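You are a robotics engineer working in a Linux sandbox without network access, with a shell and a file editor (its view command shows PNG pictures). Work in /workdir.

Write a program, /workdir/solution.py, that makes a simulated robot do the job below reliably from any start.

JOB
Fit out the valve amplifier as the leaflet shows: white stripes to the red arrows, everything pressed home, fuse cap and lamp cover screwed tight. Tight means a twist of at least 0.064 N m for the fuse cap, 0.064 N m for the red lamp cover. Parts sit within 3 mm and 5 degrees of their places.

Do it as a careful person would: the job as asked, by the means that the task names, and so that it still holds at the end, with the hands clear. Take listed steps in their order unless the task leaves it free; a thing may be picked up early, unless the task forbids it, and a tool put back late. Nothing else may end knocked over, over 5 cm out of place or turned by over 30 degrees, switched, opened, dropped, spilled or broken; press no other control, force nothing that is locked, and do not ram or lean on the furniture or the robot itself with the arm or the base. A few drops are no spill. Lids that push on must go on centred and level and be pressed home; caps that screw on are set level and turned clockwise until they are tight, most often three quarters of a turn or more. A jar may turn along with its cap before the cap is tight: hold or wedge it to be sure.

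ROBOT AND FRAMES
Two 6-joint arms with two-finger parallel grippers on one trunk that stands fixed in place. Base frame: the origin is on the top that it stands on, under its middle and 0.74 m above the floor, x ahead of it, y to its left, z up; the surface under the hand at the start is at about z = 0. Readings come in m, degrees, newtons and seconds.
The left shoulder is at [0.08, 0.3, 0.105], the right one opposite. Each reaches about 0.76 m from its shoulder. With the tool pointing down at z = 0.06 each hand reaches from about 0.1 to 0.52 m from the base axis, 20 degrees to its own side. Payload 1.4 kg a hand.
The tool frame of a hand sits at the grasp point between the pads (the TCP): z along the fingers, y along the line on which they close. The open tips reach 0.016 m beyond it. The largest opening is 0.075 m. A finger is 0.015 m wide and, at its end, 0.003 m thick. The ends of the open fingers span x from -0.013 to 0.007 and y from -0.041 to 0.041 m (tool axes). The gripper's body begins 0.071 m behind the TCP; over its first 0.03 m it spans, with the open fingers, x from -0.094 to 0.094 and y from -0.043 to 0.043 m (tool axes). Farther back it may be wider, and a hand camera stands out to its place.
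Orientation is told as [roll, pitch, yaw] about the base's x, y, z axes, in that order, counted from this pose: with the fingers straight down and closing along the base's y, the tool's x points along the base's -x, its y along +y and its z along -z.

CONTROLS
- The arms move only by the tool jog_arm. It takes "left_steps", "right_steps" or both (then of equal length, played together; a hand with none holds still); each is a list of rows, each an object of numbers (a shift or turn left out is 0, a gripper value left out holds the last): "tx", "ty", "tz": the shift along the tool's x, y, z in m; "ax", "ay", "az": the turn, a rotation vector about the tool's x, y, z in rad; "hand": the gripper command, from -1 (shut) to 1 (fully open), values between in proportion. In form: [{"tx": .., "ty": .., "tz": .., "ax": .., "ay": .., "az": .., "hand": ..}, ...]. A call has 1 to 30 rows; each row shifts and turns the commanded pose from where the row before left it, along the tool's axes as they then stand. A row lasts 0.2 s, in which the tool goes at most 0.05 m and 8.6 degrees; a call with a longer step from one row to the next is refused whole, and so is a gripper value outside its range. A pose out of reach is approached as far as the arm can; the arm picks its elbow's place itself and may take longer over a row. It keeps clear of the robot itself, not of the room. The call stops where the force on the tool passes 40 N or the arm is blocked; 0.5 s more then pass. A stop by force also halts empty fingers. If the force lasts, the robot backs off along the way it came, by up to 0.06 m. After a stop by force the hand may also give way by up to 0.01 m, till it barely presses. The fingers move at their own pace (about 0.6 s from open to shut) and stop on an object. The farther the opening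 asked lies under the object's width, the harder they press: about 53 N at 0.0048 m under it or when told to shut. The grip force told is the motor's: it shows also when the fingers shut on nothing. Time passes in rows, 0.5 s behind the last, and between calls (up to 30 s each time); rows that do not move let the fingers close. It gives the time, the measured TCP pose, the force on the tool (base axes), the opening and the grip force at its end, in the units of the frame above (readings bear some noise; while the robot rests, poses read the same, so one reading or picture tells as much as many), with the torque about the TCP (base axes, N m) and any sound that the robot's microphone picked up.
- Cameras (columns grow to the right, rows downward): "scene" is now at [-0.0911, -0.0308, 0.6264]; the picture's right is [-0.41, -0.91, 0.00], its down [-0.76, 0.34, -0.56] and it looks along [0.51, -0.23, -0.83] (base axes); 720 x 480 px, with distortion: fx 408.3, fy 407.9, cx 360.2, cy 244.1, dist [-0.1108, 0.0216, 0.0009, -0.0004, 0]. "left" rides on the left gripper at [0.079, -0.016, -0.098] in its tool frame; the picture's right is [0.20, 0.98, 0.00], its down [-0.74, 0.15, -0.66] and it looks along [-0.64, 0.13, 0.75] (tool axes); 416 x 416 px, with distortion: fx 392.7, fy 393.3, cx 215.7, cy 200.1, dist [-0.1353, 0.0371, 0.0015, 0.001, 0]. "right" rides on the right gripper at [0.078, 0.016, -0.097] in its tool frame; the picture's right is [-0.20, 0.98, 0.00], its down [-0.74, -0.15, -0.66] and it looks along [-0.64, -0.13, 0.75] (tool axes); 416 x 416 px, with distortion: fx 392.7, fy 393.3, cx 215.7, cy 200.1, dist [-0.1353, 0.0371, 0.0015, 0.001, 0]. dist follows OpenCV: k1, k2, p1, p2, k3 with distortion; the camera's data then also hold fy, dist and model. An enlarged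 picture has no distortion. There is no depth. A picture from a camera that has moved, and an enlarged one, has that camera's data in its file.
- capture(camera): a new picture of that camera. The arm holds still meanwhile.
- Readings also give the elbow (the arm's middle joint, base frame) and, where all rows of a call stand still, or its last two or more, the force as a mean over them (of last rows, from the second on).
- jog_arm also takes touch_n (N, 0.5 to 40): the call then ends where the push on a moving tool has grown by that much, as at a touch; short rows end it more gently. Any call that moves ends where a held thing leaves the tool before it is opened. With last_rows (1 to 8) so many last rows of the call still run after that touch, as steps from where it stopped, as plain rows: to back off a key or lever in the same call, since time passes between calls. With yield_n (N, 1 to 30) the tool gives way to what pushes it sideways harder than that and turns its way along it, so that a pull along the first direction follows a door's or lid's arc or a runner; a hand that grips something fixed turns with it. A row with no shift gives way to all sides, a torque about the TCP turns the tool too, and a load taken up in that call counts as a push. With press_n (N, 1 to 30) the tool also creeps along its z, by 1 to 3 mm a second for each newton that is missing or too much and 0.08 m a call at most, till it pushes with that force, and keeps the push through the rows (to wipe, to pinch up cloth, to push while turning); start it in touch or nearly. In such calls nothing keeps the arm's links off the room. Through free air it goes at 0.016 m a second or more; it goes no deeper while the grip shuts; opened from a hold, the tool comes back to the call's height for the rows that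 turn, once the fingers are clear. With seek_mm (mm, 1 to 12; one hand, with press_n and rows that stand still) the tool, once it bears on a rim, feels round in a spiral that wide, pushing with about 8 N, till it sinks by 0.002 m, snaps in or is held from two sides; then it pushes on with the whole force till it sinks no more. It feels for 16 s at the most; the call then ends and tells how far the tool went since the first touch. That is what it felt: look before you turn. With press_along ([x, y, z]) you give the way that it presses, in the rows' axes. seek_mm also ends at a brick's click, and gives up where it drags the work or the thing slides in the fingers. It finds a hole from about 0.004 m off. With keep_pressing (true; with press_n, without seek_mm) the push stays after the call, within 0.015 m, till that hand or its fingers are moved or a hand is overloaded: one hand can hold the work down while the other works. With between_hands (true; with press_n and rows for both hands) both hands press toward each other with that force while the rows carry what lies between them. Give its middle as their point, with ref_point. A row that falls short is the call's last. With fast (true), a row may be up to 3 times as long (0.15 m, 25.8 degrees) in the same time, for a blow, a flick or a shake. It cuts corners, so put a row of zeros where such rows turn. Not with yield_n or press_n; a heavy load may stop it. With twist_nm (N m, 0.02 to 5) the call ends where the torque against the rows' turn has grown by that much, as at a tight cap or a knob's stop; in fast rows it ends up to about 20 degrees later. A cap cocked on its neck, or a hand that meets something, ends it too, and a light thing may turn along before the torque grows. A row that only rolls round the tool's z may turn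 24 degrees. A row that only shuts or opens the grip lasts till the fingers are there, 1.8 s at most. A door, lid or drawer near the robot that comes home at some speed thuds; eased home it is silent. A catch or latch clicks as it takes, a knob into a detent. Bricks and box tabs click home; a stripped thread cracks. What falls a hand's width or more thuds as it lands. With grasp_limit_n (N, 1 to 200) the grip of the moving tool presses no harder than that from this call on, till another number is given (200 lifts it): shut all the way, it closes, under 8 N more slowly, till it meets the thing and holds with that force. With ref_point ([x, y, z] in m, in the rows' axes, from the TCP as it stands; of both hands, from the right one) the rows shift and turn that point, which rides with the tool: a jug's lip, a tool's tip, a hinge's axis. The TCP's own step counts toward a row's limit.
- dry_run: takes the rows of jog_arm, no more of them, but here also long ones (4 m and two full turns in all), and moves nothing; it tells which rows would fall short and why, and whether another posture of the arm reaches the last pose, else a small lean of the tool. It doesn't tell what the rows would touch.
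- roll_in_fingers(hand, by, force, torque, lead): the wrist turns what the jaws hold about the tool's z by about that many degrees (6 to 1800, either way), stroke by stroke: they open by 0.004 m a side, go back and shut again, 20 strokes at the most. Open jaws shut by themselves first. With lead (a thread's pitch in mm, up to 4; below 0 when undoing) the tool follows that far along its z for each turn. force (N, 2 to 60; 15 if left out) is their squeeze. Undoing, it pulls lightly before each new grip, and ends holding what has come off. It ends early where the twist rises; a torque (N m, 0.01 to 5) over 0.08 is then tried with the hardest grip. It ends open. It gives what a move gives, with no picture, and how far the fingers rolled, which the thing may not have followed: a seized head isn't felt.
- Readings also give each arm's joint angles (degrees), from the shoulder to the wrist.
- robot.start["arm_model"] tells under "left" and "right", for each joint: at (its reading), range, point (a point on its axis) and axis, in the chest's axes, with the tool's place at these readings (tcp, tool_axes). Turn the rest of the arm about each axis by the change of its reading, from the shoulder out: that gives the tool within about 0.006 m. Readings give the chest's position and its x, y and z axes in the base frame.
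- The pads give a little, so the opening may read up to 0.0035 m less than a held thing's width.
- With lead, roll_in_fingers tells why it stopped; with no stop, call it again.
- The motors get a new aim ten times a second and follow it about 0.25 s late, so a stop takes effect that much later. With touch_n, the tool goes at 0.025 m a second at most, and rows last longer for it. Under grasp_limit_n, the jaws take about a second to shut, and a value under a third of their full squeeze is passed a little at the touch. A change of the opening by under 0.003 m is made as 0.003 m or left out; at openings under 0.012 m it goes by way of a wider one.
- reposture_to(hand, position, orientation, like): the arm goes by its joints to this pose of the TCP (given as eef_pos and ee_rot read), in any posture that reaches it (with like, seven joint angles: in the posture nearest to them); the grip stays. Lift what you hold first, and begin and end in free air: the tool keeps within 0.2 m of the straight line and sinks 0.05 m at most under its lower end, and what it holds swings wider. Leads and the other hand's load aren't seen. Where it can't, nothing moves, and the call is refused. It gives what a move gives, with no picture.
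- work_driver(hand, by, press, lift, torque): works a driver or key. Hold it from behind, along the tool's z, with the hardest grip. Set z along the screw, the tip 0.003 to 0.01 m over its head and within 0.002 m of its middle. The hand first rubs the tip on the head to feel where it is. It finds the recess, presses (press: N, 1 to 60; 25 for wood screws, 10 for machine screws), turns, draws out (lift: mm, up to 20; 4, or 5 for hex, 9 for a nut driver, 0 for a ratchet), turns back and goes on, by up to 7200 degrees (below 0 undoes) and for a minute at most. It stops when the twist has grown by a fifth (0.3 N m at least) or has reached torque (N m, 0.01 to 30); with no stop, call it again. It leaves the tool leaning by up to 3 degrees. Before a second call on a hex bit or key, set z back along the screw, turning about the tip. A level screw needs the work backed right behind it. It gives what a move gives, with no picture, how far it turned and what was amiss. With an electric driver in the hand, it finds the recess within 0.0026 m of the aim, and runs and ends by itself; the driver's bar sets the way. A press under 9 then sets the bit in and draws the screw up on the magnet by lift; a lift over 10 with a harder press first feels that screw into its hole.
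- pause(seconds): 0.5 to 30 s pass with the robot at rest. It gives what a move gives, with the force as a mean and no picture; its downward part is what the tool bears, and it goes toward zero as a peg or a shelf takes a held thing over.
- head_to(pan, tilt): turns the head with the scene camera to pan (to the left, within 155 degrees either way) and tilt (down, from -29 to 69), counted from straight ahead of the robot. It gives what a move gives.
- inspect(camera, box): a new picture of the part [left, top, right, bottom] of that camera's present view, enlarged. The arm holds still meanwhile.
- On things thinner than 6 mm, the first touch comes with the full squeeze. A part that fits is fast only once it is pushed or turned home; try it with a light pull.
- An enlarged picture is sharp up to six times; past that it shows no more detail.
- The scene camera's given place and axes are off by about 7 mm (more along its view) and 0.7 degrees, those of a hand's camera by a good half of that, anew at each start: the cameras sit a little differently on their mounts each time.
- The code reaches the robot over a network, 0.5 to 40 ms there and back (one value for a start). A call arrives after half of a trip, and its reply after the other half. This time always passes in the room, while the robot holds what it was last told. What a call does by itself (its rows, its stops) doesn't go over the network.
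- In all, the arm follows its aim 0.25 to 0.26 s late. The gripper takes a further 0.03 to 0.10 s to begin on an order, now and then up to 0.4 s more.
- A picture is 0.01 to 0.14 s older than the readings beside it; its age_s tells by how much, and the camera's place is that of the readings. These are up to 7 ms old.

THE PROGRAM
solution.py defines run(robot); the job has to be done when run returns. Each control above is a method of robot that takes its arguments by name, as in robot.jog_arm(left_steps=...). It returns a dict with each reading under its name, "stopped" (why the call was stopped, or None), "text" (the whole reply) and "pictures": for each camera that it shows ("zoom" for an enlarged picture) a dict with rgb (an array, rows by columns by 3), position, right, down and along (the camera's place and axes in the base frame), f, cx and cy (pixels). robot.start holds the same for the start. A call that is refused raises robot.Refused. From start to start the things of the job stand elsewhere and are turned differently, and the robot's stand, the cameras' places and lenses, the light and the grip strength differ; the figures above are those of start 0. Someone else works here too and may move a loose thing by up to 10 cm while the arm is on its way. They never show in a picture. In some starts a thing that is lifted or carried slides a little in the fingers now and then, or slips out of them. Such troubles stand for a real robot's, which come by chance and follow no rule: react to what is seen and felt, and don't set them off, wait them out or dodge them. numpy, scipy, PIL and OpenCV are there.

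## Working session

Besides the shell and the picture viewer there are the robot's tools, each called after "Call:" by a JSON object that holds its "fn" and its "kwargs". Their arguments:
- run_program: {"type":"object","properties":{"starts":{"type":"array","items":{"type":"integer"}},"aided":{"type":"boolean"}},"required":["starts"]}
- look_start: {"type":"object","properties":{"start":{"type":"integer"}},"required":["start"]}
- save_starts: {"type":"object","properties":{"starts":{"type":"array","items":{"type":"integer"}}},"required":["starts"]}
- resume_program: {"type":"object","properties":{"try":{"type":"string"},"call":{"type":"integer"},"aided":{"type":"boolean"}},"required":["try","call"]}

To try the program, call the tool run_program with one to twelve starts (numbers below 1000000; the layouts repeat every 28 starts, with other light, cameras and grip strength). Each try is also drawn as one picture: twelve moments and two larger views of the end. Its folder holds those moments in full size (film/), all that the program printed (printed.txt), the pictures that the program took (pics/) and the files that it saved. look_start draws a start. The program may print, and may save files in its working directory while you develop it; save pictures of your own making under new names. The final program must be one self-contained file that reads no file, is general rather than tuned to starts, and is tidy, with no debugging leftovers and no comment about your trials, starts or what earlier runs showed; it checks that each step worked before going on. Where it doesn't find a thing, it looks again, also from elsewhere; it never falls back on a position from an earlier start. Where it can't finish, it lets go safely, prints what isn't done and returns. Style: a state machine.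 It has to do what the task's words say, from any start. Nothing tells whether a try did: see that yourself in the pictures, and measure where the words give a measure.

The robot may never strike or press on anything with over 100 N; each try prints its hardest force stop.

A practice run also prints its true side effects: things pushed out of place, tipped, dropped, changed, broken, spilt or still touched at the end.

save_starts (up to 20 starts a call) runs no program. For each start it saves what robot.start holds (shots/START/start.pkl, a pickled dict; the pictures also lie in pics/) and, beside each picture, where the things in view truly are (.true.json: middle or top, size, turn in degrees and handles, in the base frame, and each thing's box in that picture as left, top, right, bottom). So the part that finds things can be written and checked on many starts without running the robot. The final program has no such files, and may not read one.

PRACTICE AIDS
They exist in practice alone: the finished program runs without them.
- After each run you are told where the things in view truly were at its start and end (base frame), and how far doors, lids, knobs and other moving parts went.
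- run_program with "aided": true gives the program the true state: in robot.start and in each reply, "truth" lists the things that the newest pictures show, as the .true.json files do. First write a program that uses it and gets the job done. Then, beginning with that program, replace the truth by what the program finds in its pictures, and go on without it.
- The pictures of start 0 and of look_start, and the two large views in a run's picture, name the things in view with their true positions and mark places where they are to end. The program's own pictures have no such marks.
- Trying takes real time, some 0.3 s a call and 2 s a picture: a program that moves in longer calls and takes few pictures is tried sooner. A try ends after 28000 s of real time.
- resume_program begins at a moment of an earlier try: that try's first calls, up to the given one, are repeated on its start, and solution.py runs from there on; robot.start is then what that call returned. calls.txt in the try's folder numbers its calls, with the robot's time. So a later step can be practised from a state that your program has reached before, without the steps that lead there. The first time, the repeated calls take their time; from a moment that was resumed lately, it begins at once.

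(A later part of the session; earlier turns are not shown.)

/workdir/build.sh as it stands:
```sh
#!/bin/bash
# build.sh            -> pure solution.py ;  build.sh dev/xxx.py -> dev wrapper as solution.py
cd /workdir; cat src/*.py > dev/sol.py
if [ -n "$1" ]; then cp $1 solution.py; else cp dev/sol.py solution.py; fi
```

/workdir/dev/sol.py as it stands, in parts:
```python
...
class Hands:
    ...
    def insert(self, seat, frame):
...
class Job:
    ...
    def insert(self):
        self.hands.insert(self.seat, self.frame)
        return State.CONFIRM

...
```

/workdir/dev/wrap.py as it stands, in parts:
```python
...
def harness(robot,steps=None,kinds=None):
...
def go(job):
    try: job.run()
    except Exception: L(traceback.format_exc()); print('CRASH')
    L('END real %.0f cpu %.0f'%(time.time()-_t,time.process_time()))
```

```bash
cd /workdir; cat src/70_plan.py
```

```text
# ----------------------------------------------------------------------------
# Planning how a part gets to its seat, by way of rests where it is gripped anew
# ----------------------------------------------------------------------------

PARK = np.array([0, -45, 100, 20, 90, 0]) * DEG
SPINS = 24
SPIN_STEP = 2 * np.pi / SPINS
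LEANS = np.array([0] + [sign * lean for lean in (8, 16, 24, 32, 40, 45, 50, 55, 60, 68, 79, 90, 105, 120) for sign in (1, -1)]) * DEG
FINGER_ROOM, LEAST_GAP, LEAST_MARGIN, HOVER = 0.005, 0.003, 3 * DEG, 0.035
HOPELESS, ARC_STEP = 20.0, 8 * DEG
DECK_RESTS = [(-0.066, -0.045), (0.03, 0.155), (0.0, -0.168)]
RACK_RESTS = [(-0.062, 0.0), (0.062, 0.0)]
TRAY_RESTS = [(x, y) for x in (-0.045, 0.02, 0.085) for y in (-0.04, 0.04)]


@functools.cache
def grasps_of(kind):
    """The ways to hold a part: for each the side, the opening and the tool's pose in the part's frame.

    The fingers close across the axis. With no lean they point down along it; the hand's camera is on the x side.
    """
    heights, solids, grasps = np.linspace(0, kind.length, 100), Part(kind, pose()).solids(), []
    for height, lean in itertools.product(np.array(kind.holds) * MM, LEANS):
        bite = np.clip(kind.radius_at(height) - 0.006, 0.002, 0.006)
        tool = pose(axis_turn(1, lean) @ np.diag([1, -1, -1]), (0, 0, height)) @ pose(place=(0, 0, bite - TIP_Z))
        x, _, z = apply(inverse(tool), heights[:, None] * UP).T
        radius = kind.radius_at(heights[(z < TIP_Z) & (z > -0.04) & (x < FINGER_EDGE_X) & (x > finger_back(z))]).max()
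        for side in SIDES:
            palm = hand_spheres(side, 0)
            palm = palm[palm[:, 2] < -0.06]
            if radius < kind.radius_at(height) + 0.0012 and gaps(solids, apply(tool, palm[:, :3]), palm[:, 3], floor=False) > 0.006:
                grasps.append((side, 2 * (kind.radius + FINGER_ROOM), tool))
    return grasps


def margins(calibration, side, joints):
    return joint_margin(joints - calibration.joint_errors(side, np.zeros(6)))


def empty_hand(side, opening, solids):
    """A router for the open hand while the other arm is parked."""
    return Router(side, solids + idle_arm(other_side(side), PARK), hand_spheres(side, opening))


def room_for(calibration, router, tools):
    """The gap round the arm at tool poses; -1 where it does not reach."""
    joints = joints_for(router.side, tools)
    good = margins(calibration, router.side, joints) > LEAST_MARGIN / 2
    room = np.full(good.shape, -1.0)
    room[good] = router.gaps(joints[good])
    return room


def way_off(calibration, router, tool, length):
    """The shift, between the fingers, by which the tool best gets clear from a pose, and the least gap on that way."""
    back, inward = -tool[:3, 2], unit((arm_root(router.side) - tool[:3, 3]) * (1, 1, 0))
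    ways = np.array([back, back + 0.5 * UP, back + 2 * UP, UP, UP + 0.5 * inward, back + UP + inward, back + 0.5 * inward, back + 2 * inward])
    ways = length * unit(ways - np.outer(ways @ tool[:3, 1], tool[:3, 1]))
    shares = np.array([0.15, 0.4, 0.7, 1.0])
    room = room_for(calibration, router, shifted(tool, ways[:, None] * shares[:, None]))
    best = np.argmax(np.minimum(room, 0.002 + 0.01 * shares).sum(1) + 3 * np.minimum(room.min(1), 0.003) - 0.0002 * np.arange(len(ways)))
    return ways[best], room[best].min()


def way_from(calibration, bench, part, side, opening, tool):
    """The same for the open hand, so far that it is well clear of the part."""
    router, hand = empty_hand(side, opening, bench.obstacles([part]) + part.solids()), hand_spheres(side, opening)
    way = None
    for length in (HOVER, 0.05, 0.065, 0.08):
        longer, room = way_off(calibration, router, tool, length)
        if way is not None and room < 0:
            break
        way = longer
        if gaps(part.solids(), apply(shifted(tool, way), hand[:, :3]), hand[:, 3], floor=False) > 0.009:
            break
    return way, room


@dataclass(eq=False)
class Rest:
    """A pose in which a part may be, but for its spin, and how far it has to be lifted from there."""

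    frame: np.ndarray
    lift: float = 0.02
    cost: float = 0.0


class Hole(Rest):
    """A rest in the rack, which a valve finds as it does a seat."""

    rim = ledge = RACK_TOP - 0.002
    play, slide, slant = 0.0008, 0.0065, 20 * DEG


@dataclass
class Pick:
    """How a part is taken: the open hand comes to the tool pose from that pose shifted by the way."""

    cost: float
    side: str
    opening: float
    tool: np.ndarray
    way: np.ndarray


def rest_of(part):
    """The rest in which a part is, and its spin there."""
    if part.stands:
        return Rest(part.frame, max(part.depth + 0.007, 0.02)), 0
    frame = along_axis(part.frame[:3, 2], part.frame[:3, 3])
    return Rest(frame), round(heading((inverse(frame) @ part.frame)[:3, 0]) / SPIN_STEP)


def free_rests(bench, part, solids):
    """Places where a part can be put down: lying on the mat, standing on something flat, or in the rack."""
    kind, spots = part.kind, level_grid((0.1, 0.56), (-0.8, 0.7), 0.0, 0.025).reshape(-1, 3)
    spots = spots[on_mat(bench.chassis, spots, 0.08)]
    room = np.min([gaps(solids, spots[:, None] + height * UP, 0.0, floor=False) for height in (0.003, 0.03)], 0)
    reach = np.min([abs(np.linalg.norm(spots - arm_root(side) * (1, 1, 0), axis=1) - 0.3) for side in SIDES], 0)
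    merit, rests = np.where((room > min(kind.length / 2 + 0.012, FAR - 0.001)) & (reach < 0.2), room - 0.1 * reach, -np.inf), []
    for _ in range(14):
        spot = spots[np.argmax(merit)]
        if np.isinf(merit.max()):
            break
        merit[np.linalg.norm(spots - spot, axis=1) < 0.08] = -np.inf
        feet, axes = bench.laid(kind, np.tile(spot, (12, 1)), heading(circle(12)))
        rests += [Rest(along_axis(axis, foot), cost=0.2) for foot, axis in zip(feet, axes)]
        if kind.radius > 0.004 and not kind.stripe:
            rests.append(Rest(pose(place=spot), cost=0.1))
    raised = [Hole(bench.rack @ flat_pose(*hole, 0, RACK_FOOT), 0.032, 0.3) for hole in RACK_HOLES if kind.stripe]
    for frame, top, places in ((bench.chassis, DECK_Z, DECK_RESTS), (bench.rack, RACK_TOP, RACK_RESTS), (bench.tray, TRAY_TOP, TRAY_RESTS)):
        raised += [Rest(frame @ flat_pose(*place, 0, top), cost=0.3) for place in places if 0.006 < kind.radius < 0.012]
    above = [rest.frame[:3, 3] + (rest.lift - 0.02 + kind.radius + 0.012) * UP for rest in raised]
    return rests + list(itertools.compress(raised, gaps(solids, np.reshape(above, (-1, 1, 3)), kind.radius, floor=False) > 0.006))


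def crowding(gap):
    return 0.8 * np.clip(1.3 - gap / 0.01, 0, 1) ** 2 + 0.15 * np.clip(1 - gap / 0.03, 0, 1)


class Reaches:
    """All the ways in which an arm can hold a part at some rests; the fields are arrays of equal length."""

    def __init__(self, calibration, solids, part, rests, grasps, slant=0.15):
        frames, lifts = np.reshape([rest.frame for rest in rests], (-1, 4, 4)), np.array([rest.lift for rest in rests])
        holds = spun(np.arange(SPINS) * SPIN_STEP)[:, None] @ np.array([tool for _, _, tool in grasps])
        upward = np.einsum("ri,sgij->rsgj", frames[:, 2, :3], holds[..., :3, 1:3])
        level = (upward[..., 1] < -0.45) & (abs(upward[..., 0]) < slant)
        cameras = np.array([tool @ calibration.mount(side) for side, _, tool in grasps])[:, :3, 3]
        end_on, rows = (abs(unit(cameras - UP * part.kind.length / 2)[:, 2]) > 0.89) & (part.kind.length > 0.05), []
        for side, opening in sorted({grasp[:2] for grasp in grasps}):
            rest, spin, grasp = np.nonzero(level & [grasp[:2] == (side, opening) for grasp in grasps])
            tools = frames[rest] @ holds[spin, grasp]
            joints, above = (joints_for(side, shifted(tools, share * lifts[rest, None] * UP)) for share in (0, 1))
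            margin = np.minimum(margins(calibration, side, joints), margins(calibration, side, above))
            good, router = np.flatnonzero(margin > LEAST_MARGIN), empty_hand(side, opening, solids)
            for batch in np.array_split(good, 1 + len(good) // 400):
                gap = router.gaps(joints[batch])
                cost = crowding(gap) + 0.2 * np.clip(1 - margin[batch] / (15 * DEG), 0, 1) + 0.25 * (1 + tools[batch, 2, 2])
                cost += abs(tools[batch, 2, 1]) + 0.3 * end_on[grasp[batch]] + part.dislike(side, joints[batch])
                rows.append(np.column_stack([rest[batch], spin[batch], grasp[batch], cost, joints[batch]])[gap > LEAST_GAP])
        table = np.concatenate(rows)
        self.rest, self.spin, self.grasp = table[:, :3].T.astype(int)
        self.cost, self.joints = table[:, 3], table[:, 4:]

    def least(self, rows, count, values):
        """For each row and spin, the least of these ways' costs added to a table's values at the opposite spin."""
        best = np.full((count, SPINS), np.inf)
        np.minimum.at(best, rows, self.cost[:, None] + np.take_along_axis(values, (self.spin[:, None] - np.arange(SPINS)) % SPINS, 1))
        return best


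def detour(posture, joints):
    """The cost of getting from where the arm is; it makes a new plan keep to the last one."""
    return 0.3 * np.tanh(sweep(posture, joints) / 8)


class TightSpot:
    """The search for some hold on a part that is too far away or too close to other things for the plain ones.

    A hold is given by the tool's three angles, the height on the part, how far the fingertips pass
    its axis, where across the pads that lies, and how much the way in is steeper than the tool.
    """

    def __init__(self, calibration, solids, part, side, posture):
        self.calibration, self.part, self.side, self.posture = calibration, part, side, posture
        kind, self.router = part.kind, empty_hand(side, 0.0, solids)
        self.low = np.array([-75 * DEG, -60 * DEG, -np.pi, 0.018 if kind.stripe else 0.003, 0.0015, -0.01, 0.0])
        self.high = np.array([75 * DEG, 60 * DEG, np.pi, kind.length - 0.004, 0.008, 0.004, 1.5])
        heights = np.union1d(kind.heights, np.linspace(0, kind.length, 9))[:, None, None]
        self.skin = apply(part.frame, (heights * UP + kind.radius_at(heights) * circle(12)).reshape(-1, 3))
        self.shut = hand_spheres(side, 0.0)
        self.parting = hand_spheres(side, 1.0) - self.shut

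    def holds(self, values):
        """Tool poses, openings and ways in."""
        pitch, slant, roll, height, bite, across, steeper = np.clip(values, self.low, self.high).T
        turn = axis_turn(2, heading(self.part.middle - arm_root(self.side))) @ axis_turn(1, pitch) @ axis_turn(0, slant)
        pad = np.column_stack([np.maximum(across, finger_back(TIP_Z - bite) + 0.003), 0 * bite, TIP_Z - bite])
        tools = pose(turn @ axis_turn(2, roll) @ TOOL_DOWN, self.part.point(height)) @ pose(place=-pad)
        x, y, z = np.moveaxis(apply(inverse(tools), self.skin), -1, 0)
        between = (z < TIP_Z + 0.006) & (x < FINGER_EDGE_X + 0.006) & (x > finger_back(z) - 0.006)
        half = np.maximum(np.where(between, abs(y), 0).max(1), self.part.kind.radius_at(height))
        return tools, 2 * (half + 0.0035), HOVER * unit(steeper[:, None] * UP - tools[:, :3, 2])

    def rate(self, values):
        """How good holds are, and their least gaps."""
        tools, openings, ways = self.holds(values)
        skew = np.arcsin(np.minimum(abs(tools[:, :3, 1] @ self.part.frame[:3, 2]), 1))
        path = joints_for(self.side, shifted(tools, np.array([0, 0.5, 1])[:, None, None] * ways))
        good = (margins(self.calibration, self.side, path).min(0) > LEAST_MARGIN) & (openings < FULL_OPENING)
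        good &= (skew < 25 * DEG) | (self.part.kind.length < 0.03)
        palm, room = self.shut[self.shut[:, 2] < -0.06], np.full(len(values), -1.0)
        if good.any():
            self.router.on_tool = self.shut + self.parting * openings[good, None, None]
            room[good] = np.min([self.router.gaps(joints[good]) for joints in path]
                                + [gaps(self.part.solids(), apply(tools[good], palm[:, :3]), palm[:, 3], floor=False)], 0)
        merit = np.minimum(room, 0.007) + 0.8 * np.clip(values[:, 4], 0, 0.005) - 0.007 * np.minimum(skew, 100 * DEG - skew)
        bother = 0.01 * detour(self.posture, path[2]) + 0.003 * self.part.dislike(self.side, path[0])
        lean = np.arccos(np.clip(-tools[:, :3, 2] @ self.part.frame[:3, 2], -1, 1))
        if self.part.kind.length < 0.05:
            bother += 0.004 * np.clip(lean - 50 * DEG, 0, 50 * DEG) + 0.1 * abs(values[:, 3] - self.part.kind.holds[-1] * MM)
        return merit - np.nan_to_num(bother) - 0.002 * abs(tools[:, 2, 1]), room

    def picks(self):
        """Some good holds that differ from one another."""
        values = np.random.default_rng(0).uniform(self.low, self.high, (6000, len(self.low)))
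        merits, found = self.rate(values)[0], []
        spread = (self.high - self.low) * (0.06, 0.06, 0.025, 0.15, 0.2, 0.2, 0.2)
        while len(found) < 6 and merits.max() > -0.5:
            seed = values[np.argmax(merits)]
            merits[np.linalg.norm(values[:, :3] - seed[:3], axis=1) < 0.5] = -1
            found.append(seed + climb(lambda offsets, _: self.rate(seed + offsets)[0], spread, 8, 64))
        holds = zip(*self.rate(np.array(found)), *self.holds(np.array(found))) if found else ()
        return [Pick(HOPELESS / 2 - 100 * merit, self.side, opening, tool, way) for merit, room, tool, opening, way in holds if room > 0.0005]


class Plan:
    """What it costs to bring a part to one of some seats, from each rest and each grasp, at each spin of its stripe.

    Rests keep clear of the later solids, which are those of the parts still to be seated.
    """

    def __init__(self, calibration, bench, part, seats, later):
        self.calibration, self.bench, self.part, self.seats, self.later = calibration, bench, part, seats, later
        kind, solids = part.kind, bench.obstacles([part]) + later
        self.grasps = grasps_of(kind)
        self.rests = free_rests(bench, part, solids)
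        between = Reaches(calibration, solids, part, self.rests, self.grasps)
        self.to_seat = np.full((len(self.grasps), SPINS), np.inf)
        ways = self.seat_ways(self.grasps)
        np.minimum.at(self.to_seat, (ways.grasp, ways.spin), ways.cost)
        if not kind.stripe:
            self.to_seat[:] = self.to_seat.min(1, keepdims=True)
        self.by_rest = np.full(self.to_seat.shape, np.inf)
        for _ in range(4):
            onward = between.least(between.rest, len(self.rests), np.minimum(self.to_seat, self.by_rest)[between.grasp])
            self.from_rest = np.minimum(onward, HOPELESS) + np.array([1 + rest.cost for rest in self.rests])[:, None]
            self.by_rest = between.least(between.grasp, len(self.grasps), self.from_rest[between.rest])

    def seat_ways(self, grasps):
        kind = self.part.kind
        rests = [Rest(seat.frame(self.bench.chassis), seat.lift) for seat in self.seats]
        ways = Reaches(self.calibration, self.bench.obstacles([self.part]), self.part, rests, grasps)
        lean = np.array([np.arctan2(-tool[0, 2], -tool[2, 2]) for _, _, tool in grasps])[ways.grasp]
        ways.cost += (1.5 if kind.length > 0.05 else 4.0) * (abs(lean - 12 * DEG) / (45 * DEG)) ** 2
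        foot = apply(inverse(np.array([tool @ self.calibration.mount(side) for side, _, tool in grasps])), [(0, 0, -self.seats[0].view)])[:, 0]
        ways.cost += 6 * np.maximum(-foot[:, 1] / foot[:, 2] - 0.36, 0)[ways.grasp]
        if kind.stripe:
            turn = abs(wrap(ways.spin * SPIN_STEP))
            ways.cost += np.where((turn < 50 * DEG) & (lean > -20 * DEG), 0.3 * turn, np.inf)
        return ways

    def pick(self, may_seat, rig):
        """How the part is best taken from where it is, with the arms as they stand; or None."""
        rest, spin = rest_of(self.part)
        solids, postures = self.bench.obstacles([self.part]), {side: rig.joints(side) for side in SIDES}
        ways = Reaches(self.calibration, solids, self.part, [rest], self.grasps, 0.3)
        onward = np.minimum(self.to_seat, self.by_rest) if may_seat else self.by_rest
        now = np.array([postures[side] for side, _, _ in self.grasps])[ways.grasp]
        costs = ways.cost + onward[ways.grasp, (ways.spin - spin) % SPINS] + detour(now, ways.joints)
        for index in np.argsort(costs)[:min(25, np.sum(costs < HOPELESS))]:
            side, opening, _ = self.grasps[ways.grasp[index]]
            tool = tool_pose(side, ways.joints[index])
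            way, room = way_from(self.calibration, self.bench, self.part, side, opening, tool)
            if room > 0.002 and rig.would_reach(side, tool):
                return Pick(costs[index], side, opening, tool, way)
        picks = [pick for side in SIDES for pick in TightSpot(self.calibration, solids, self.part, side, postures[side]).picks()]
        return next((pick for pick in sorted(picks, key=lambda pick: pick.cost) if rig.would_reach(pick.side, pick.tool)), None)

    def puts(self, side, opening, grip, may_seat, may_rack):
        """The seats and rests for a part that is held so, best first, each with the part's pose there."""
        spin = heading(inverse(grip)[:3, 1]) + np.pi / 2
        whole, choices = round(spin / SPIN_STEP), []
        if may_seat:
            turn = whole * SPIN_STEP if self.part.kind.stripe else spin
            ways = self.seat_ways([(side, opening, spun(-turn) @ inverse(grip))])
            costs = np.where((ways.spin == whole % SPINS) | (not self.part.kind.stripe), ways.cost, np.inf)
            choices += [(cost, self.seats[rest], self.seats[rest].frame(self.bench.chassis) @ spun(at * SPIN_STEP - turn))
                        for cost, rest, at in zip(costs, ways.rest, ways.spin)]
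        solids = self.bench.obstacles([self.part])
        router = empty_hand(side, opening, solids)
        for rests, later in ((self.rests, self.later), (self.rests, []), (self.tipped_rests(), [])):
            ways = Reaches(self.calibration, solids + later, self.part, rests, [(side, opening, spun(-spin) @ inverse(grip))], 0.75)
            costs = ways.cost + (self.from_rest[ways.rest, (ways.spin - whole) % SPINS] if rests is self.rests else 0)
            choices += [(cost, rests[rest], rests[rest].frame @ spun(at * SPIN_STEP - spin))
                        for cost, rest, at in zip(costs, ways.rest, ways.spin) if may_rack or not isinstance(rests[rest], Hole)]
            for cost, place, frame in sorted((choice for choice in choices if np.isfinite(choice[0])), key=lambda choice: choice[0])[:40]:
                column = shifted(frame @ inverse(grip), np.linspace(0, place.lift, 5)[:, None] * UP)
                if room_for(self.calibration, router, column).min() > 0.001:
                    yield place, frame
            choices = []

    def tipped_rests(self):
        """Poses on the mat from which the part falls over into a rest, for a hold that allows nothing better."""
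        rests = []
        for rest, tip in itertools.product(self.rests, (-50 * DEG, -25 * DEG, 25 * DEG, 50 * DEG)):
            if abs(rest.frame[2, 2]) < 0.8 and (abs(tip) < 30 * DEG or self.part.kind.length < 0.05):
                frame = rest.frame @ pose(axis_turn(1, tip))
                middle = apply(rest.frame, UP * self.part.kind.length / 2) - apply(frame, UP * self.part.kind.length / 2)
                rests.append(Rest(shifted(frame, np.append(middle[:2], 0.0015 - Part(self.part.kind, frame).corners()[:, 2].min()))))
        return rests


def pressing_hold(calibration, bench, part):
    """How the fingertips best come down on the top of a part in its seat; or None."""
    kind = part.kind
    opening = 2 * (kind.radius_at(kind.length - 0.003) - 0.0045)
    tools = pose(axis_turn(1, LEANS[:11]) @ np.diag([1, -1, -1]), kind.length * UP) @ pose(place=-TIP_Z * UP)
    grasps = [(side, opening, tool) for side in SIDES for tool in tools]
    ways = Reaches(calibration, bench.obstacles([part]), part, [Rest(part.frame, 0.01)], grasps)
    costs = ways.cost + 6 * (np.tile(LEANS[:11], 2)[ways.grasp] - 8 * DEG) ** 2
    for index in np.argsort(costs)[:25]:
        side = grasps[ways.grasp[index]][0]
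        tool = tool_pose(side, ways.joints[index])
        way, room = way_from(calibration, bench, part, side, opening, shifted(tool, 0.004 * UP))
        if room > 0.002:
            return Pick(costs[index], side, opening, tool, way)
    return None


def turning_hold(calibration, bench, part):
    """The hold on a cap in which it can be turned farthest, and the tool's poses clockwise from there; or None for both."""
    spins, holds = -np.arange(0, 2 * np.pi - 0.01, ARC_STEP), []
    for side, opening, grasp in grasps_of(part.kind):
        tools = pose(place=part.frame[:3, 3]) @ spun(spins) @ grasp
        room = room_for(calibration, empty_hand(side, opening, bench.obstacles([part])), tools)
        joints = joints_for(side, tools)
        free = (room > 0.004) & (sweep(joints, np.roll(joints, 1, 0)) < 3) & (grasp[2, 2] < -0.6)
        for first in np.flatnonzero(free):
            arc = (first + np.arange(min(np.argmin(np.roll(free, -first)), 20))) % len(spins)
            if len(arc) > 3:
                cost = 20 / len(arc) + crowding(room[arc].min()) + 3 * (1 + grasp[2, 2]) + part.dislike(side, joints[first])
                holds.append((cost, side, opening, tools[arc]))
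    for cost, side, opening, tools in sorted(holds, key=lambda hold: hold[0])[:25]:
        way, room = way_from(calibration, bench, part, side, opening, tools[0])
        if room > 0.002:
            return Pick(cost, side, opening, tools[0], way), tools
    return None, None
```

```bash
cd /workdir; cat > dev/w_sub.py <<'E'
import sys; sys.path.insert(0,'/workdir/dev')
from wrap import *
def run(robot):
    sol.MOST_SETBACKS=14; n=int(os.getcwd().split('start')[-1]); LIMIT[0]=500
    go(harness(robot,steps={9:(2,3),18:(4,5),4:(6,7),21:(8,)}[n]))
E
./build.sh dev/w_sub.py; cd dev; export OMP_NUM_THREADS=1 OPENBLAS_NUM_THREADS=1; time (python symb.py 0 & python symb.py 1; wait); sed -n 262,285p ../src/80_eyes.py
```

```text
0 legs 36 68s *blue:!r-86l|*shor:!r-83l|tallva:r-60h r8S|tallva:r-79l l60h r8S|rectva:r16S|blueca:r60h r8S|blueca:r-50h r8S|shorva:l60h r16S|shorva:r90l r60h r16S|shorva:!r104l r60h r8S|valvsh:r-45s r16S|valvsh:r-55s r16S|valvsh:r105l r50S|whitfu:r8S|pilobu:r8S|fuseca:r45s r8S|redla:!r57s r8S|creakn:r8S|creakn:r8S|creakn:r8S|creakn:r24S
1 legs 38 69s *blue:r-90l|*valv:r105l|tallva:l-45h r8S|tallva:!r-50l r50h r8S|rectva:!l-79l l60h r8S|blueca:r55h r8S|blueca:l105l l60h r8S|shorva:r-50h r8S|shorva:l-60h r16S|shorva:r-90l r60h r8S|valvsh:l50S|valvsh:r-79l r50S|valvsh:!r84l r50S|whitfu:r8S|pilobu:r0S|fuseca:r45s r8S|redla:r-90l r-55s r8S|creakn:r8S|creakn:r-0S|creakn:!r-22s r8S|-

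    def view(self, part):
        """Brings a hand's camera to a clear view of a part's side, and of its end if that tells which way round it is."""
        rig, choices = self.rig, []
        screens, slant = Screens([solid.corners() for solid in self.bench.obstacles([part])]), 0.6 if part.kind is SHIELD else 0.0
        for side, distances in itertools.product(SIDES, ((0.2, 0.26), (0.33, 0.4))):
            joints, cameras = self.arms.views(side, part.middle, distances)
            facing = unit(cameras[:, :3, 3] - part.middle) @ part.frame[:3, 2]
            costs = sweep(joints, rig.joints(side)) / 15 + (side != self.arms.side) + 4 * np.maximum(abs(abs(facing) - slant), 0.3 - slant / 3)
            for index in np.argsort(costs)[:40]:
                hidden = screens.hide(cameras[index, :3, 3], part.corners() + 0.002 * UP).mean()
                choices.append((costs[index] + 10 * hidden + 15 * distances[0], side, joints[index]))
        if choices:
            _, side, joints = sorted(choices, key=lambda choice: choice[0])[min(7 * part.setbacks, len(choices) - 1)]
            self.arms.travel(side, joints, FULL_OPENING)

    def examine(self, part):
        self.view(part)
        self.review(self.look_with_hand(), part)
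        if part not in self.bench.parts:
            raise Trouble(f"no {part.kind.name} shows where it was expected")
        part.examined = True

    def check(self, part):
real	1m9.216s
user	2m15.934s
sys	0m0.439s
```

Call:
{"fn": "run_program", "kwargs": {"starts": [9,18,4,21], "aided": true}}

```text
start 9: the program ran to its end; ended at 509 s after 356 calls; force stops 0; side effects: none; picture: runs/026_start9/film.png
truly, at the start (base frame, m): pilot bulb middle [0.204, -0.451, 0.013], turned -40.0 degrees; tall valve middle [0.157, 0.105, 0.015], turned -64.0 degrees; tall valve middle [0.215, -0.051, 0.015], turned -37.0 degrees; rectifier valve middle [0.391, 0.141, 0.063], turned -90.0 degrees; blue capacitor middle [0.502, 0.074, 0.017], turned 174.0 degrees; blue capacitor middle [0.47, 0.202, 0.017], turned -90.0 degrees; short valve middle [0.216, -0.116, 0.014], turned -12.0 degrees; short valve middle [0.088, -0.063, 0.014], turned 120.0 degrees; short valve middle [0.553, 0.141, 0.014], turned 88.0 degrees; valve shield middle [0.375, -0.453, 0.026], turned -65.0 degrees; valve shield middle [0.255, -0.612, 0.018], turned 108.0 degrees; valve shield middle [0.613, -0.49, 0.018], turned 109.0 degrees; fuse cap middle [0.191, -0.267, 0.009], turned 89.0 degrees; red lamp cover middle [0.22, -0.193, 0.009], turned 111.0 degrees; cream knob middle [0.145, -0.216, 0.009], turned -39.0 degrees; cream knob middle [0.471, -0.592, 0.009], turned -14.0 degrees
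truly, at the end (base frame, m): tall valve middle [0.403, -0.082, 0.095], turned -91.0 degrees; tall valve middle [0.403, -0.144, 0.095], turned -90.0 degrees; rectifier valve middle [0.403, -0.21, 0.1], turned -90.0 degrees; blue capacitor middle [0.502, 0.074, 0.017], turned 174.0 degrees; blue capacitor middle [0.339, -0.24, 0.086], turned -90.0 degrees; short valve middle [0.217, -0.116, 0.014], turned -15.0 degrees; short valve middle [0.088, -0.063, 0.014], turned 120.0 degrees; short valve middle [0.186, 0.226, 0.014], turned 148.0 degrees; fuse cap middle [0.191, -0.267, 0.009], turned 89.0 degrees; red lamp cover middle [0.22, -0.193, 0.009], turned 111.0 degrees; cream knob middle [0.145, -0.216, 0.009], turned -39.0 degrees
approach: there is no hold on the blue capacitor
approach: there is no hold on the blue capacitor
Not done: step 3, a blue capacitor.

start 18: the program ran to its end; ended at 532 s after 404 calls; force stops 0; side effects: none; picture: runs/026_start18/film.png
truly, at the start (base frame, m): white fuse middle [0.231, -0.524, 0.024], turned -92.0 degrees; tall valve middle [0.478, -0.088, 0.015], turned 139.0 degrees; tall valve middle [0.489, -0.195, 0.015], turned -31.0 degrees; rectifier valve middle [0.127, -0.012, 0.017], turned 65.0 degrees; blue capacitor middle [0.163, -0.163, 0.017], turned -151.0 degrees; blue capacitor middle [0.282, 0.109, 0.017], turned -140.0 degrees; short valve middle [0.19, -0.348, 0.014], turned -94.0 degrees; short valve middle [0.267, 0.041, 0.046], turned -90.0 degrees; short valve middle [0.193, 0.103, 0.014], turned -113.0 degrees; valve shield middle [0.154, -0.429, 0.018], turned -64.0 degrees; valve shield middle [0.5, -0.741, 0.018], turned -74.0 degrees; valve shield middle [0.348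, -0.547, 0.026], turned 177.0 degrees; fuse cap middle [0.517, -0.53, 0.009], turned -34.0 degrees; red lamp cover middle [0.32, -0.654, 0.008], turned -75.0 degrees; cream knob middle [0.602, -0.54, 0.009], turned -127.0 degrees; cream knob middle [0.464, -0.584, 0.01], turned 73.0 degrees
truly, at the end (base frame, m): white fuse middle [0.231, -0.524, 0.024], turned -92.0 degrees; pilot bulb middle [0.283, -0.725, 0.013], turned -175.0 degrees; tall valve middle [0.478, -0.088, 0.015], turned 139.0 degrees; tall valve middle [0.489, -0.195, 0.015], turned -31.0 degrees; rectifier valve middle [0.127, -0.012, 0.017], turned 65.0 degrees; blue capacitor middle [0.163, -0.163, 0.017], turned -151.0 degrees; blue capacitor middle [0.282, 0.109, 0.017], turned -140.0 degrees; short valve middle [0.339, -0.266, 0.084], turned -90.0 degrees; short valve middle [0.339, -0.142, 0.083], turned -91.0 degrees; short valve middle [0.339, -0.204, 0.083], turned -90.0 degrees; valve shield middle [0.339, -0.142, 0.09], turned -173.0 degrees; valve shield middle [0.339, -0.204, 0.09], turned -173.0 degrees; cream knob middle [0.602, -0.54, 0.009], turned -127.0 degrees; cream knob middle [0.464, -0.584, 0.01], turned 73.0 degrees
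insert: the valve shield has loosened what is under it
Not done: step 4, a short valve.
Not done: step 5, a valve shield.

start 4: the program ran to its end; ended at 544 s after 398 calls; force stops 0; side effects: none; picture: runs/026_start4/film.png
truly, at the start (base frame, m): white fuse middle [0.268, -0.338, 0.024], turned -90.0 degrees; tall valve middle [0.242, 0.317, 0.015], turned 75.0 degrees; tall valve middle [0.391, 0.179, 0.058], turned -90.0 degrees; rectifier valve middle [0.152, -0.003, 0.017], turned 77.0 degrees; blue capacitor middle [0.542, 0.299, 0.017], turned 40.0 degrees; blue capacitor middle [0.484, 0.081, 0.016], turned -121.0 degrees; short valve middle [0.157, 0.156, 0.014], turned -141.0 degrees; short valve middle [0.477, 0.036, 0.014], turned -117.0 degrees; short valve middle [0.568, 0.19, 0.014], turned 21.0 degrees; valve shield middle [0.217, -0.225, 0.018], turned -174.0 degrees; valve shield middle [0.443, -0.517, 0.018], turned -42.0 degrees; valve shield middle [0.551, -0.402, 0.018], turned 106.0 degrees; red lamp cover middle [0.341, -0.298, 0.013], turned 91.0 degrees; cream knob middle [0.369, -0.507, 0.009], turned 46.0 degrees; cream knob middle [0.137, -0.215, 0.009], turned 85.0 degrees; cream knob middle [0.485, -0.282, 0.009], turned 18.0 degrees
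truly, at the end (base frame, m): white fuse middle [0.276, -0.164, 0.073], turned -59.0 degrees; tall valve middle [0.242, 0.317, 0.015], turned 75.0 degrees; tall valve middle [0.391, 0.179, 0.058], turned -90.0 degrees; rectifier valve middle [0.152, -0.003, 0.017], turned 77.0 degrees; blue capacitor middle [0.542, 0.299, 0.017], turned 40.0 degrees; blue capacitor middle [0.484, 0.081, 0.016], turned -121.0 degrees; short valve middle [0.157, 0.156, 0.014], turned -141.0 degrees; short valve middle [0.477, 0.036, 0.014], turned -117.0 degrees; short valve middle [0.568, 0.19, 0.014], turned 21.0 degrees; valve shield middle [0.217, -0.225, 0.018], turned -174.0 degrees; valve shield middle [0.443, -0.517, 0.018], turned -42.0 degrees; valve shield middle [0.551, -0.402, 0.018], turned 106.0 degrees; fuse cap middle [0.277, -0.164, 0.084], turned -131.0 degrees; red lamp cover middle [0.276, -0.226, 0.077], turned 56.0 degrees; cream knob middle [0.369, -0.507, 0.009], turned 46.0 degrees; cream knob middle [0.485, -0.282, 0.009], turned 18.0 degrees
approach: the red lamp cover does not show from above the hold
set_down: the red lamp cover sits too differently in the fingers
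insert: the red lamp cover does not go in

start 21: the program ran to its end; ended at 319 s after 238 calls; force stops 0; side effects: none; picture: runs/026_start21/film.png
truly, at the start (base frame, m): white fuse middle [0.268, -0.438, 0.024], turned -90.0 degrees; pilot bulb middle [0.15, -0.422, 0.013], turned -31.0 degrees; tall valve middle [0.61, 0.127, 0.015], turned -128.0 degrees; tall valve middle [0.161, 0.035, 0.015], turned -110.0 degrees; rectifier valve middle [0.391, 0.141, 0.063], turned -90.0 degrees; blue capacitor middle [0.52, 0.073, 0.017], turned 46.0 degrees; blue capacitor middle [0.321, 0.224, 0.017], turned 57.0 degrees; short valve middle [0.123, 0.136, 0.014], turned -162.0 degrees; short valve middle [0.215, -0.051, 0.014], turned -10.0 degrees; short valve middle [0.141, -0.127, 0.014], turned -12.0 degrees; valve shield middle [0.511, -0.458, 0.018], turned -5.0 degrees; valve shield middle [0.155, -0.595, 0.018], turned -126.0 degrees; valve shield middle [0.478, -0.322, 0.018], turned -86.0 degrees; fuse cap middle [0.406, -0.476, 0.017], turned 62.0 degrees; red lamp cover middle [0.355, -0.532, 0.017], turned 27.0 degrees; cream knob middle [0.147, -0.47, 0.009], turned 122.0 degrees
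truly, at the end (base frame, m): pilot bulb middle [0.15, -0.422, 0.013], turned -31.0 degrees; tall valve middle [0.61, 0.127, 0.015], turned -128.0 degrees; tall valve middle [0.161, 0.035, 0.015], turned -110.0 degrees; rectifier valve middle [0.391, 0.141, 0.063], turned -90.0 degrees; blue capacitor middle [0.52, 0.073, 0.017], turned 46.0 degrees; blue capacitor middle [0.321, 0.224, 0.017], turned 57.0 degrees; short valve middle [0.123, 0.136, 0.014], turned -162.0 degrees; short valve middle [0.215, -0.051, 0.014], turned -10.0 degrees; short valve middle [0.141, -0.127, 0.014], turned -12.0 degrees; valve shield middle [0.155, -0.595, 0.018], turned -126.0 degrees; valve shield middle [0.478, -0.322, 0.018], turned -86.0 degrees; cream knob middle [0.277, -0.08, 0.068], turned 1.0 degrees; cream knob middle [0.277, -0.132, 0.068], turned -82.0 degrees; cream knob middle [0.277, -0.184, 0.068], turned 127.0 degrees; cream knob middle [0.277, -0.028, 0.068], turned 84.0 degrees
approach: no cream knob shows where it was expected
```

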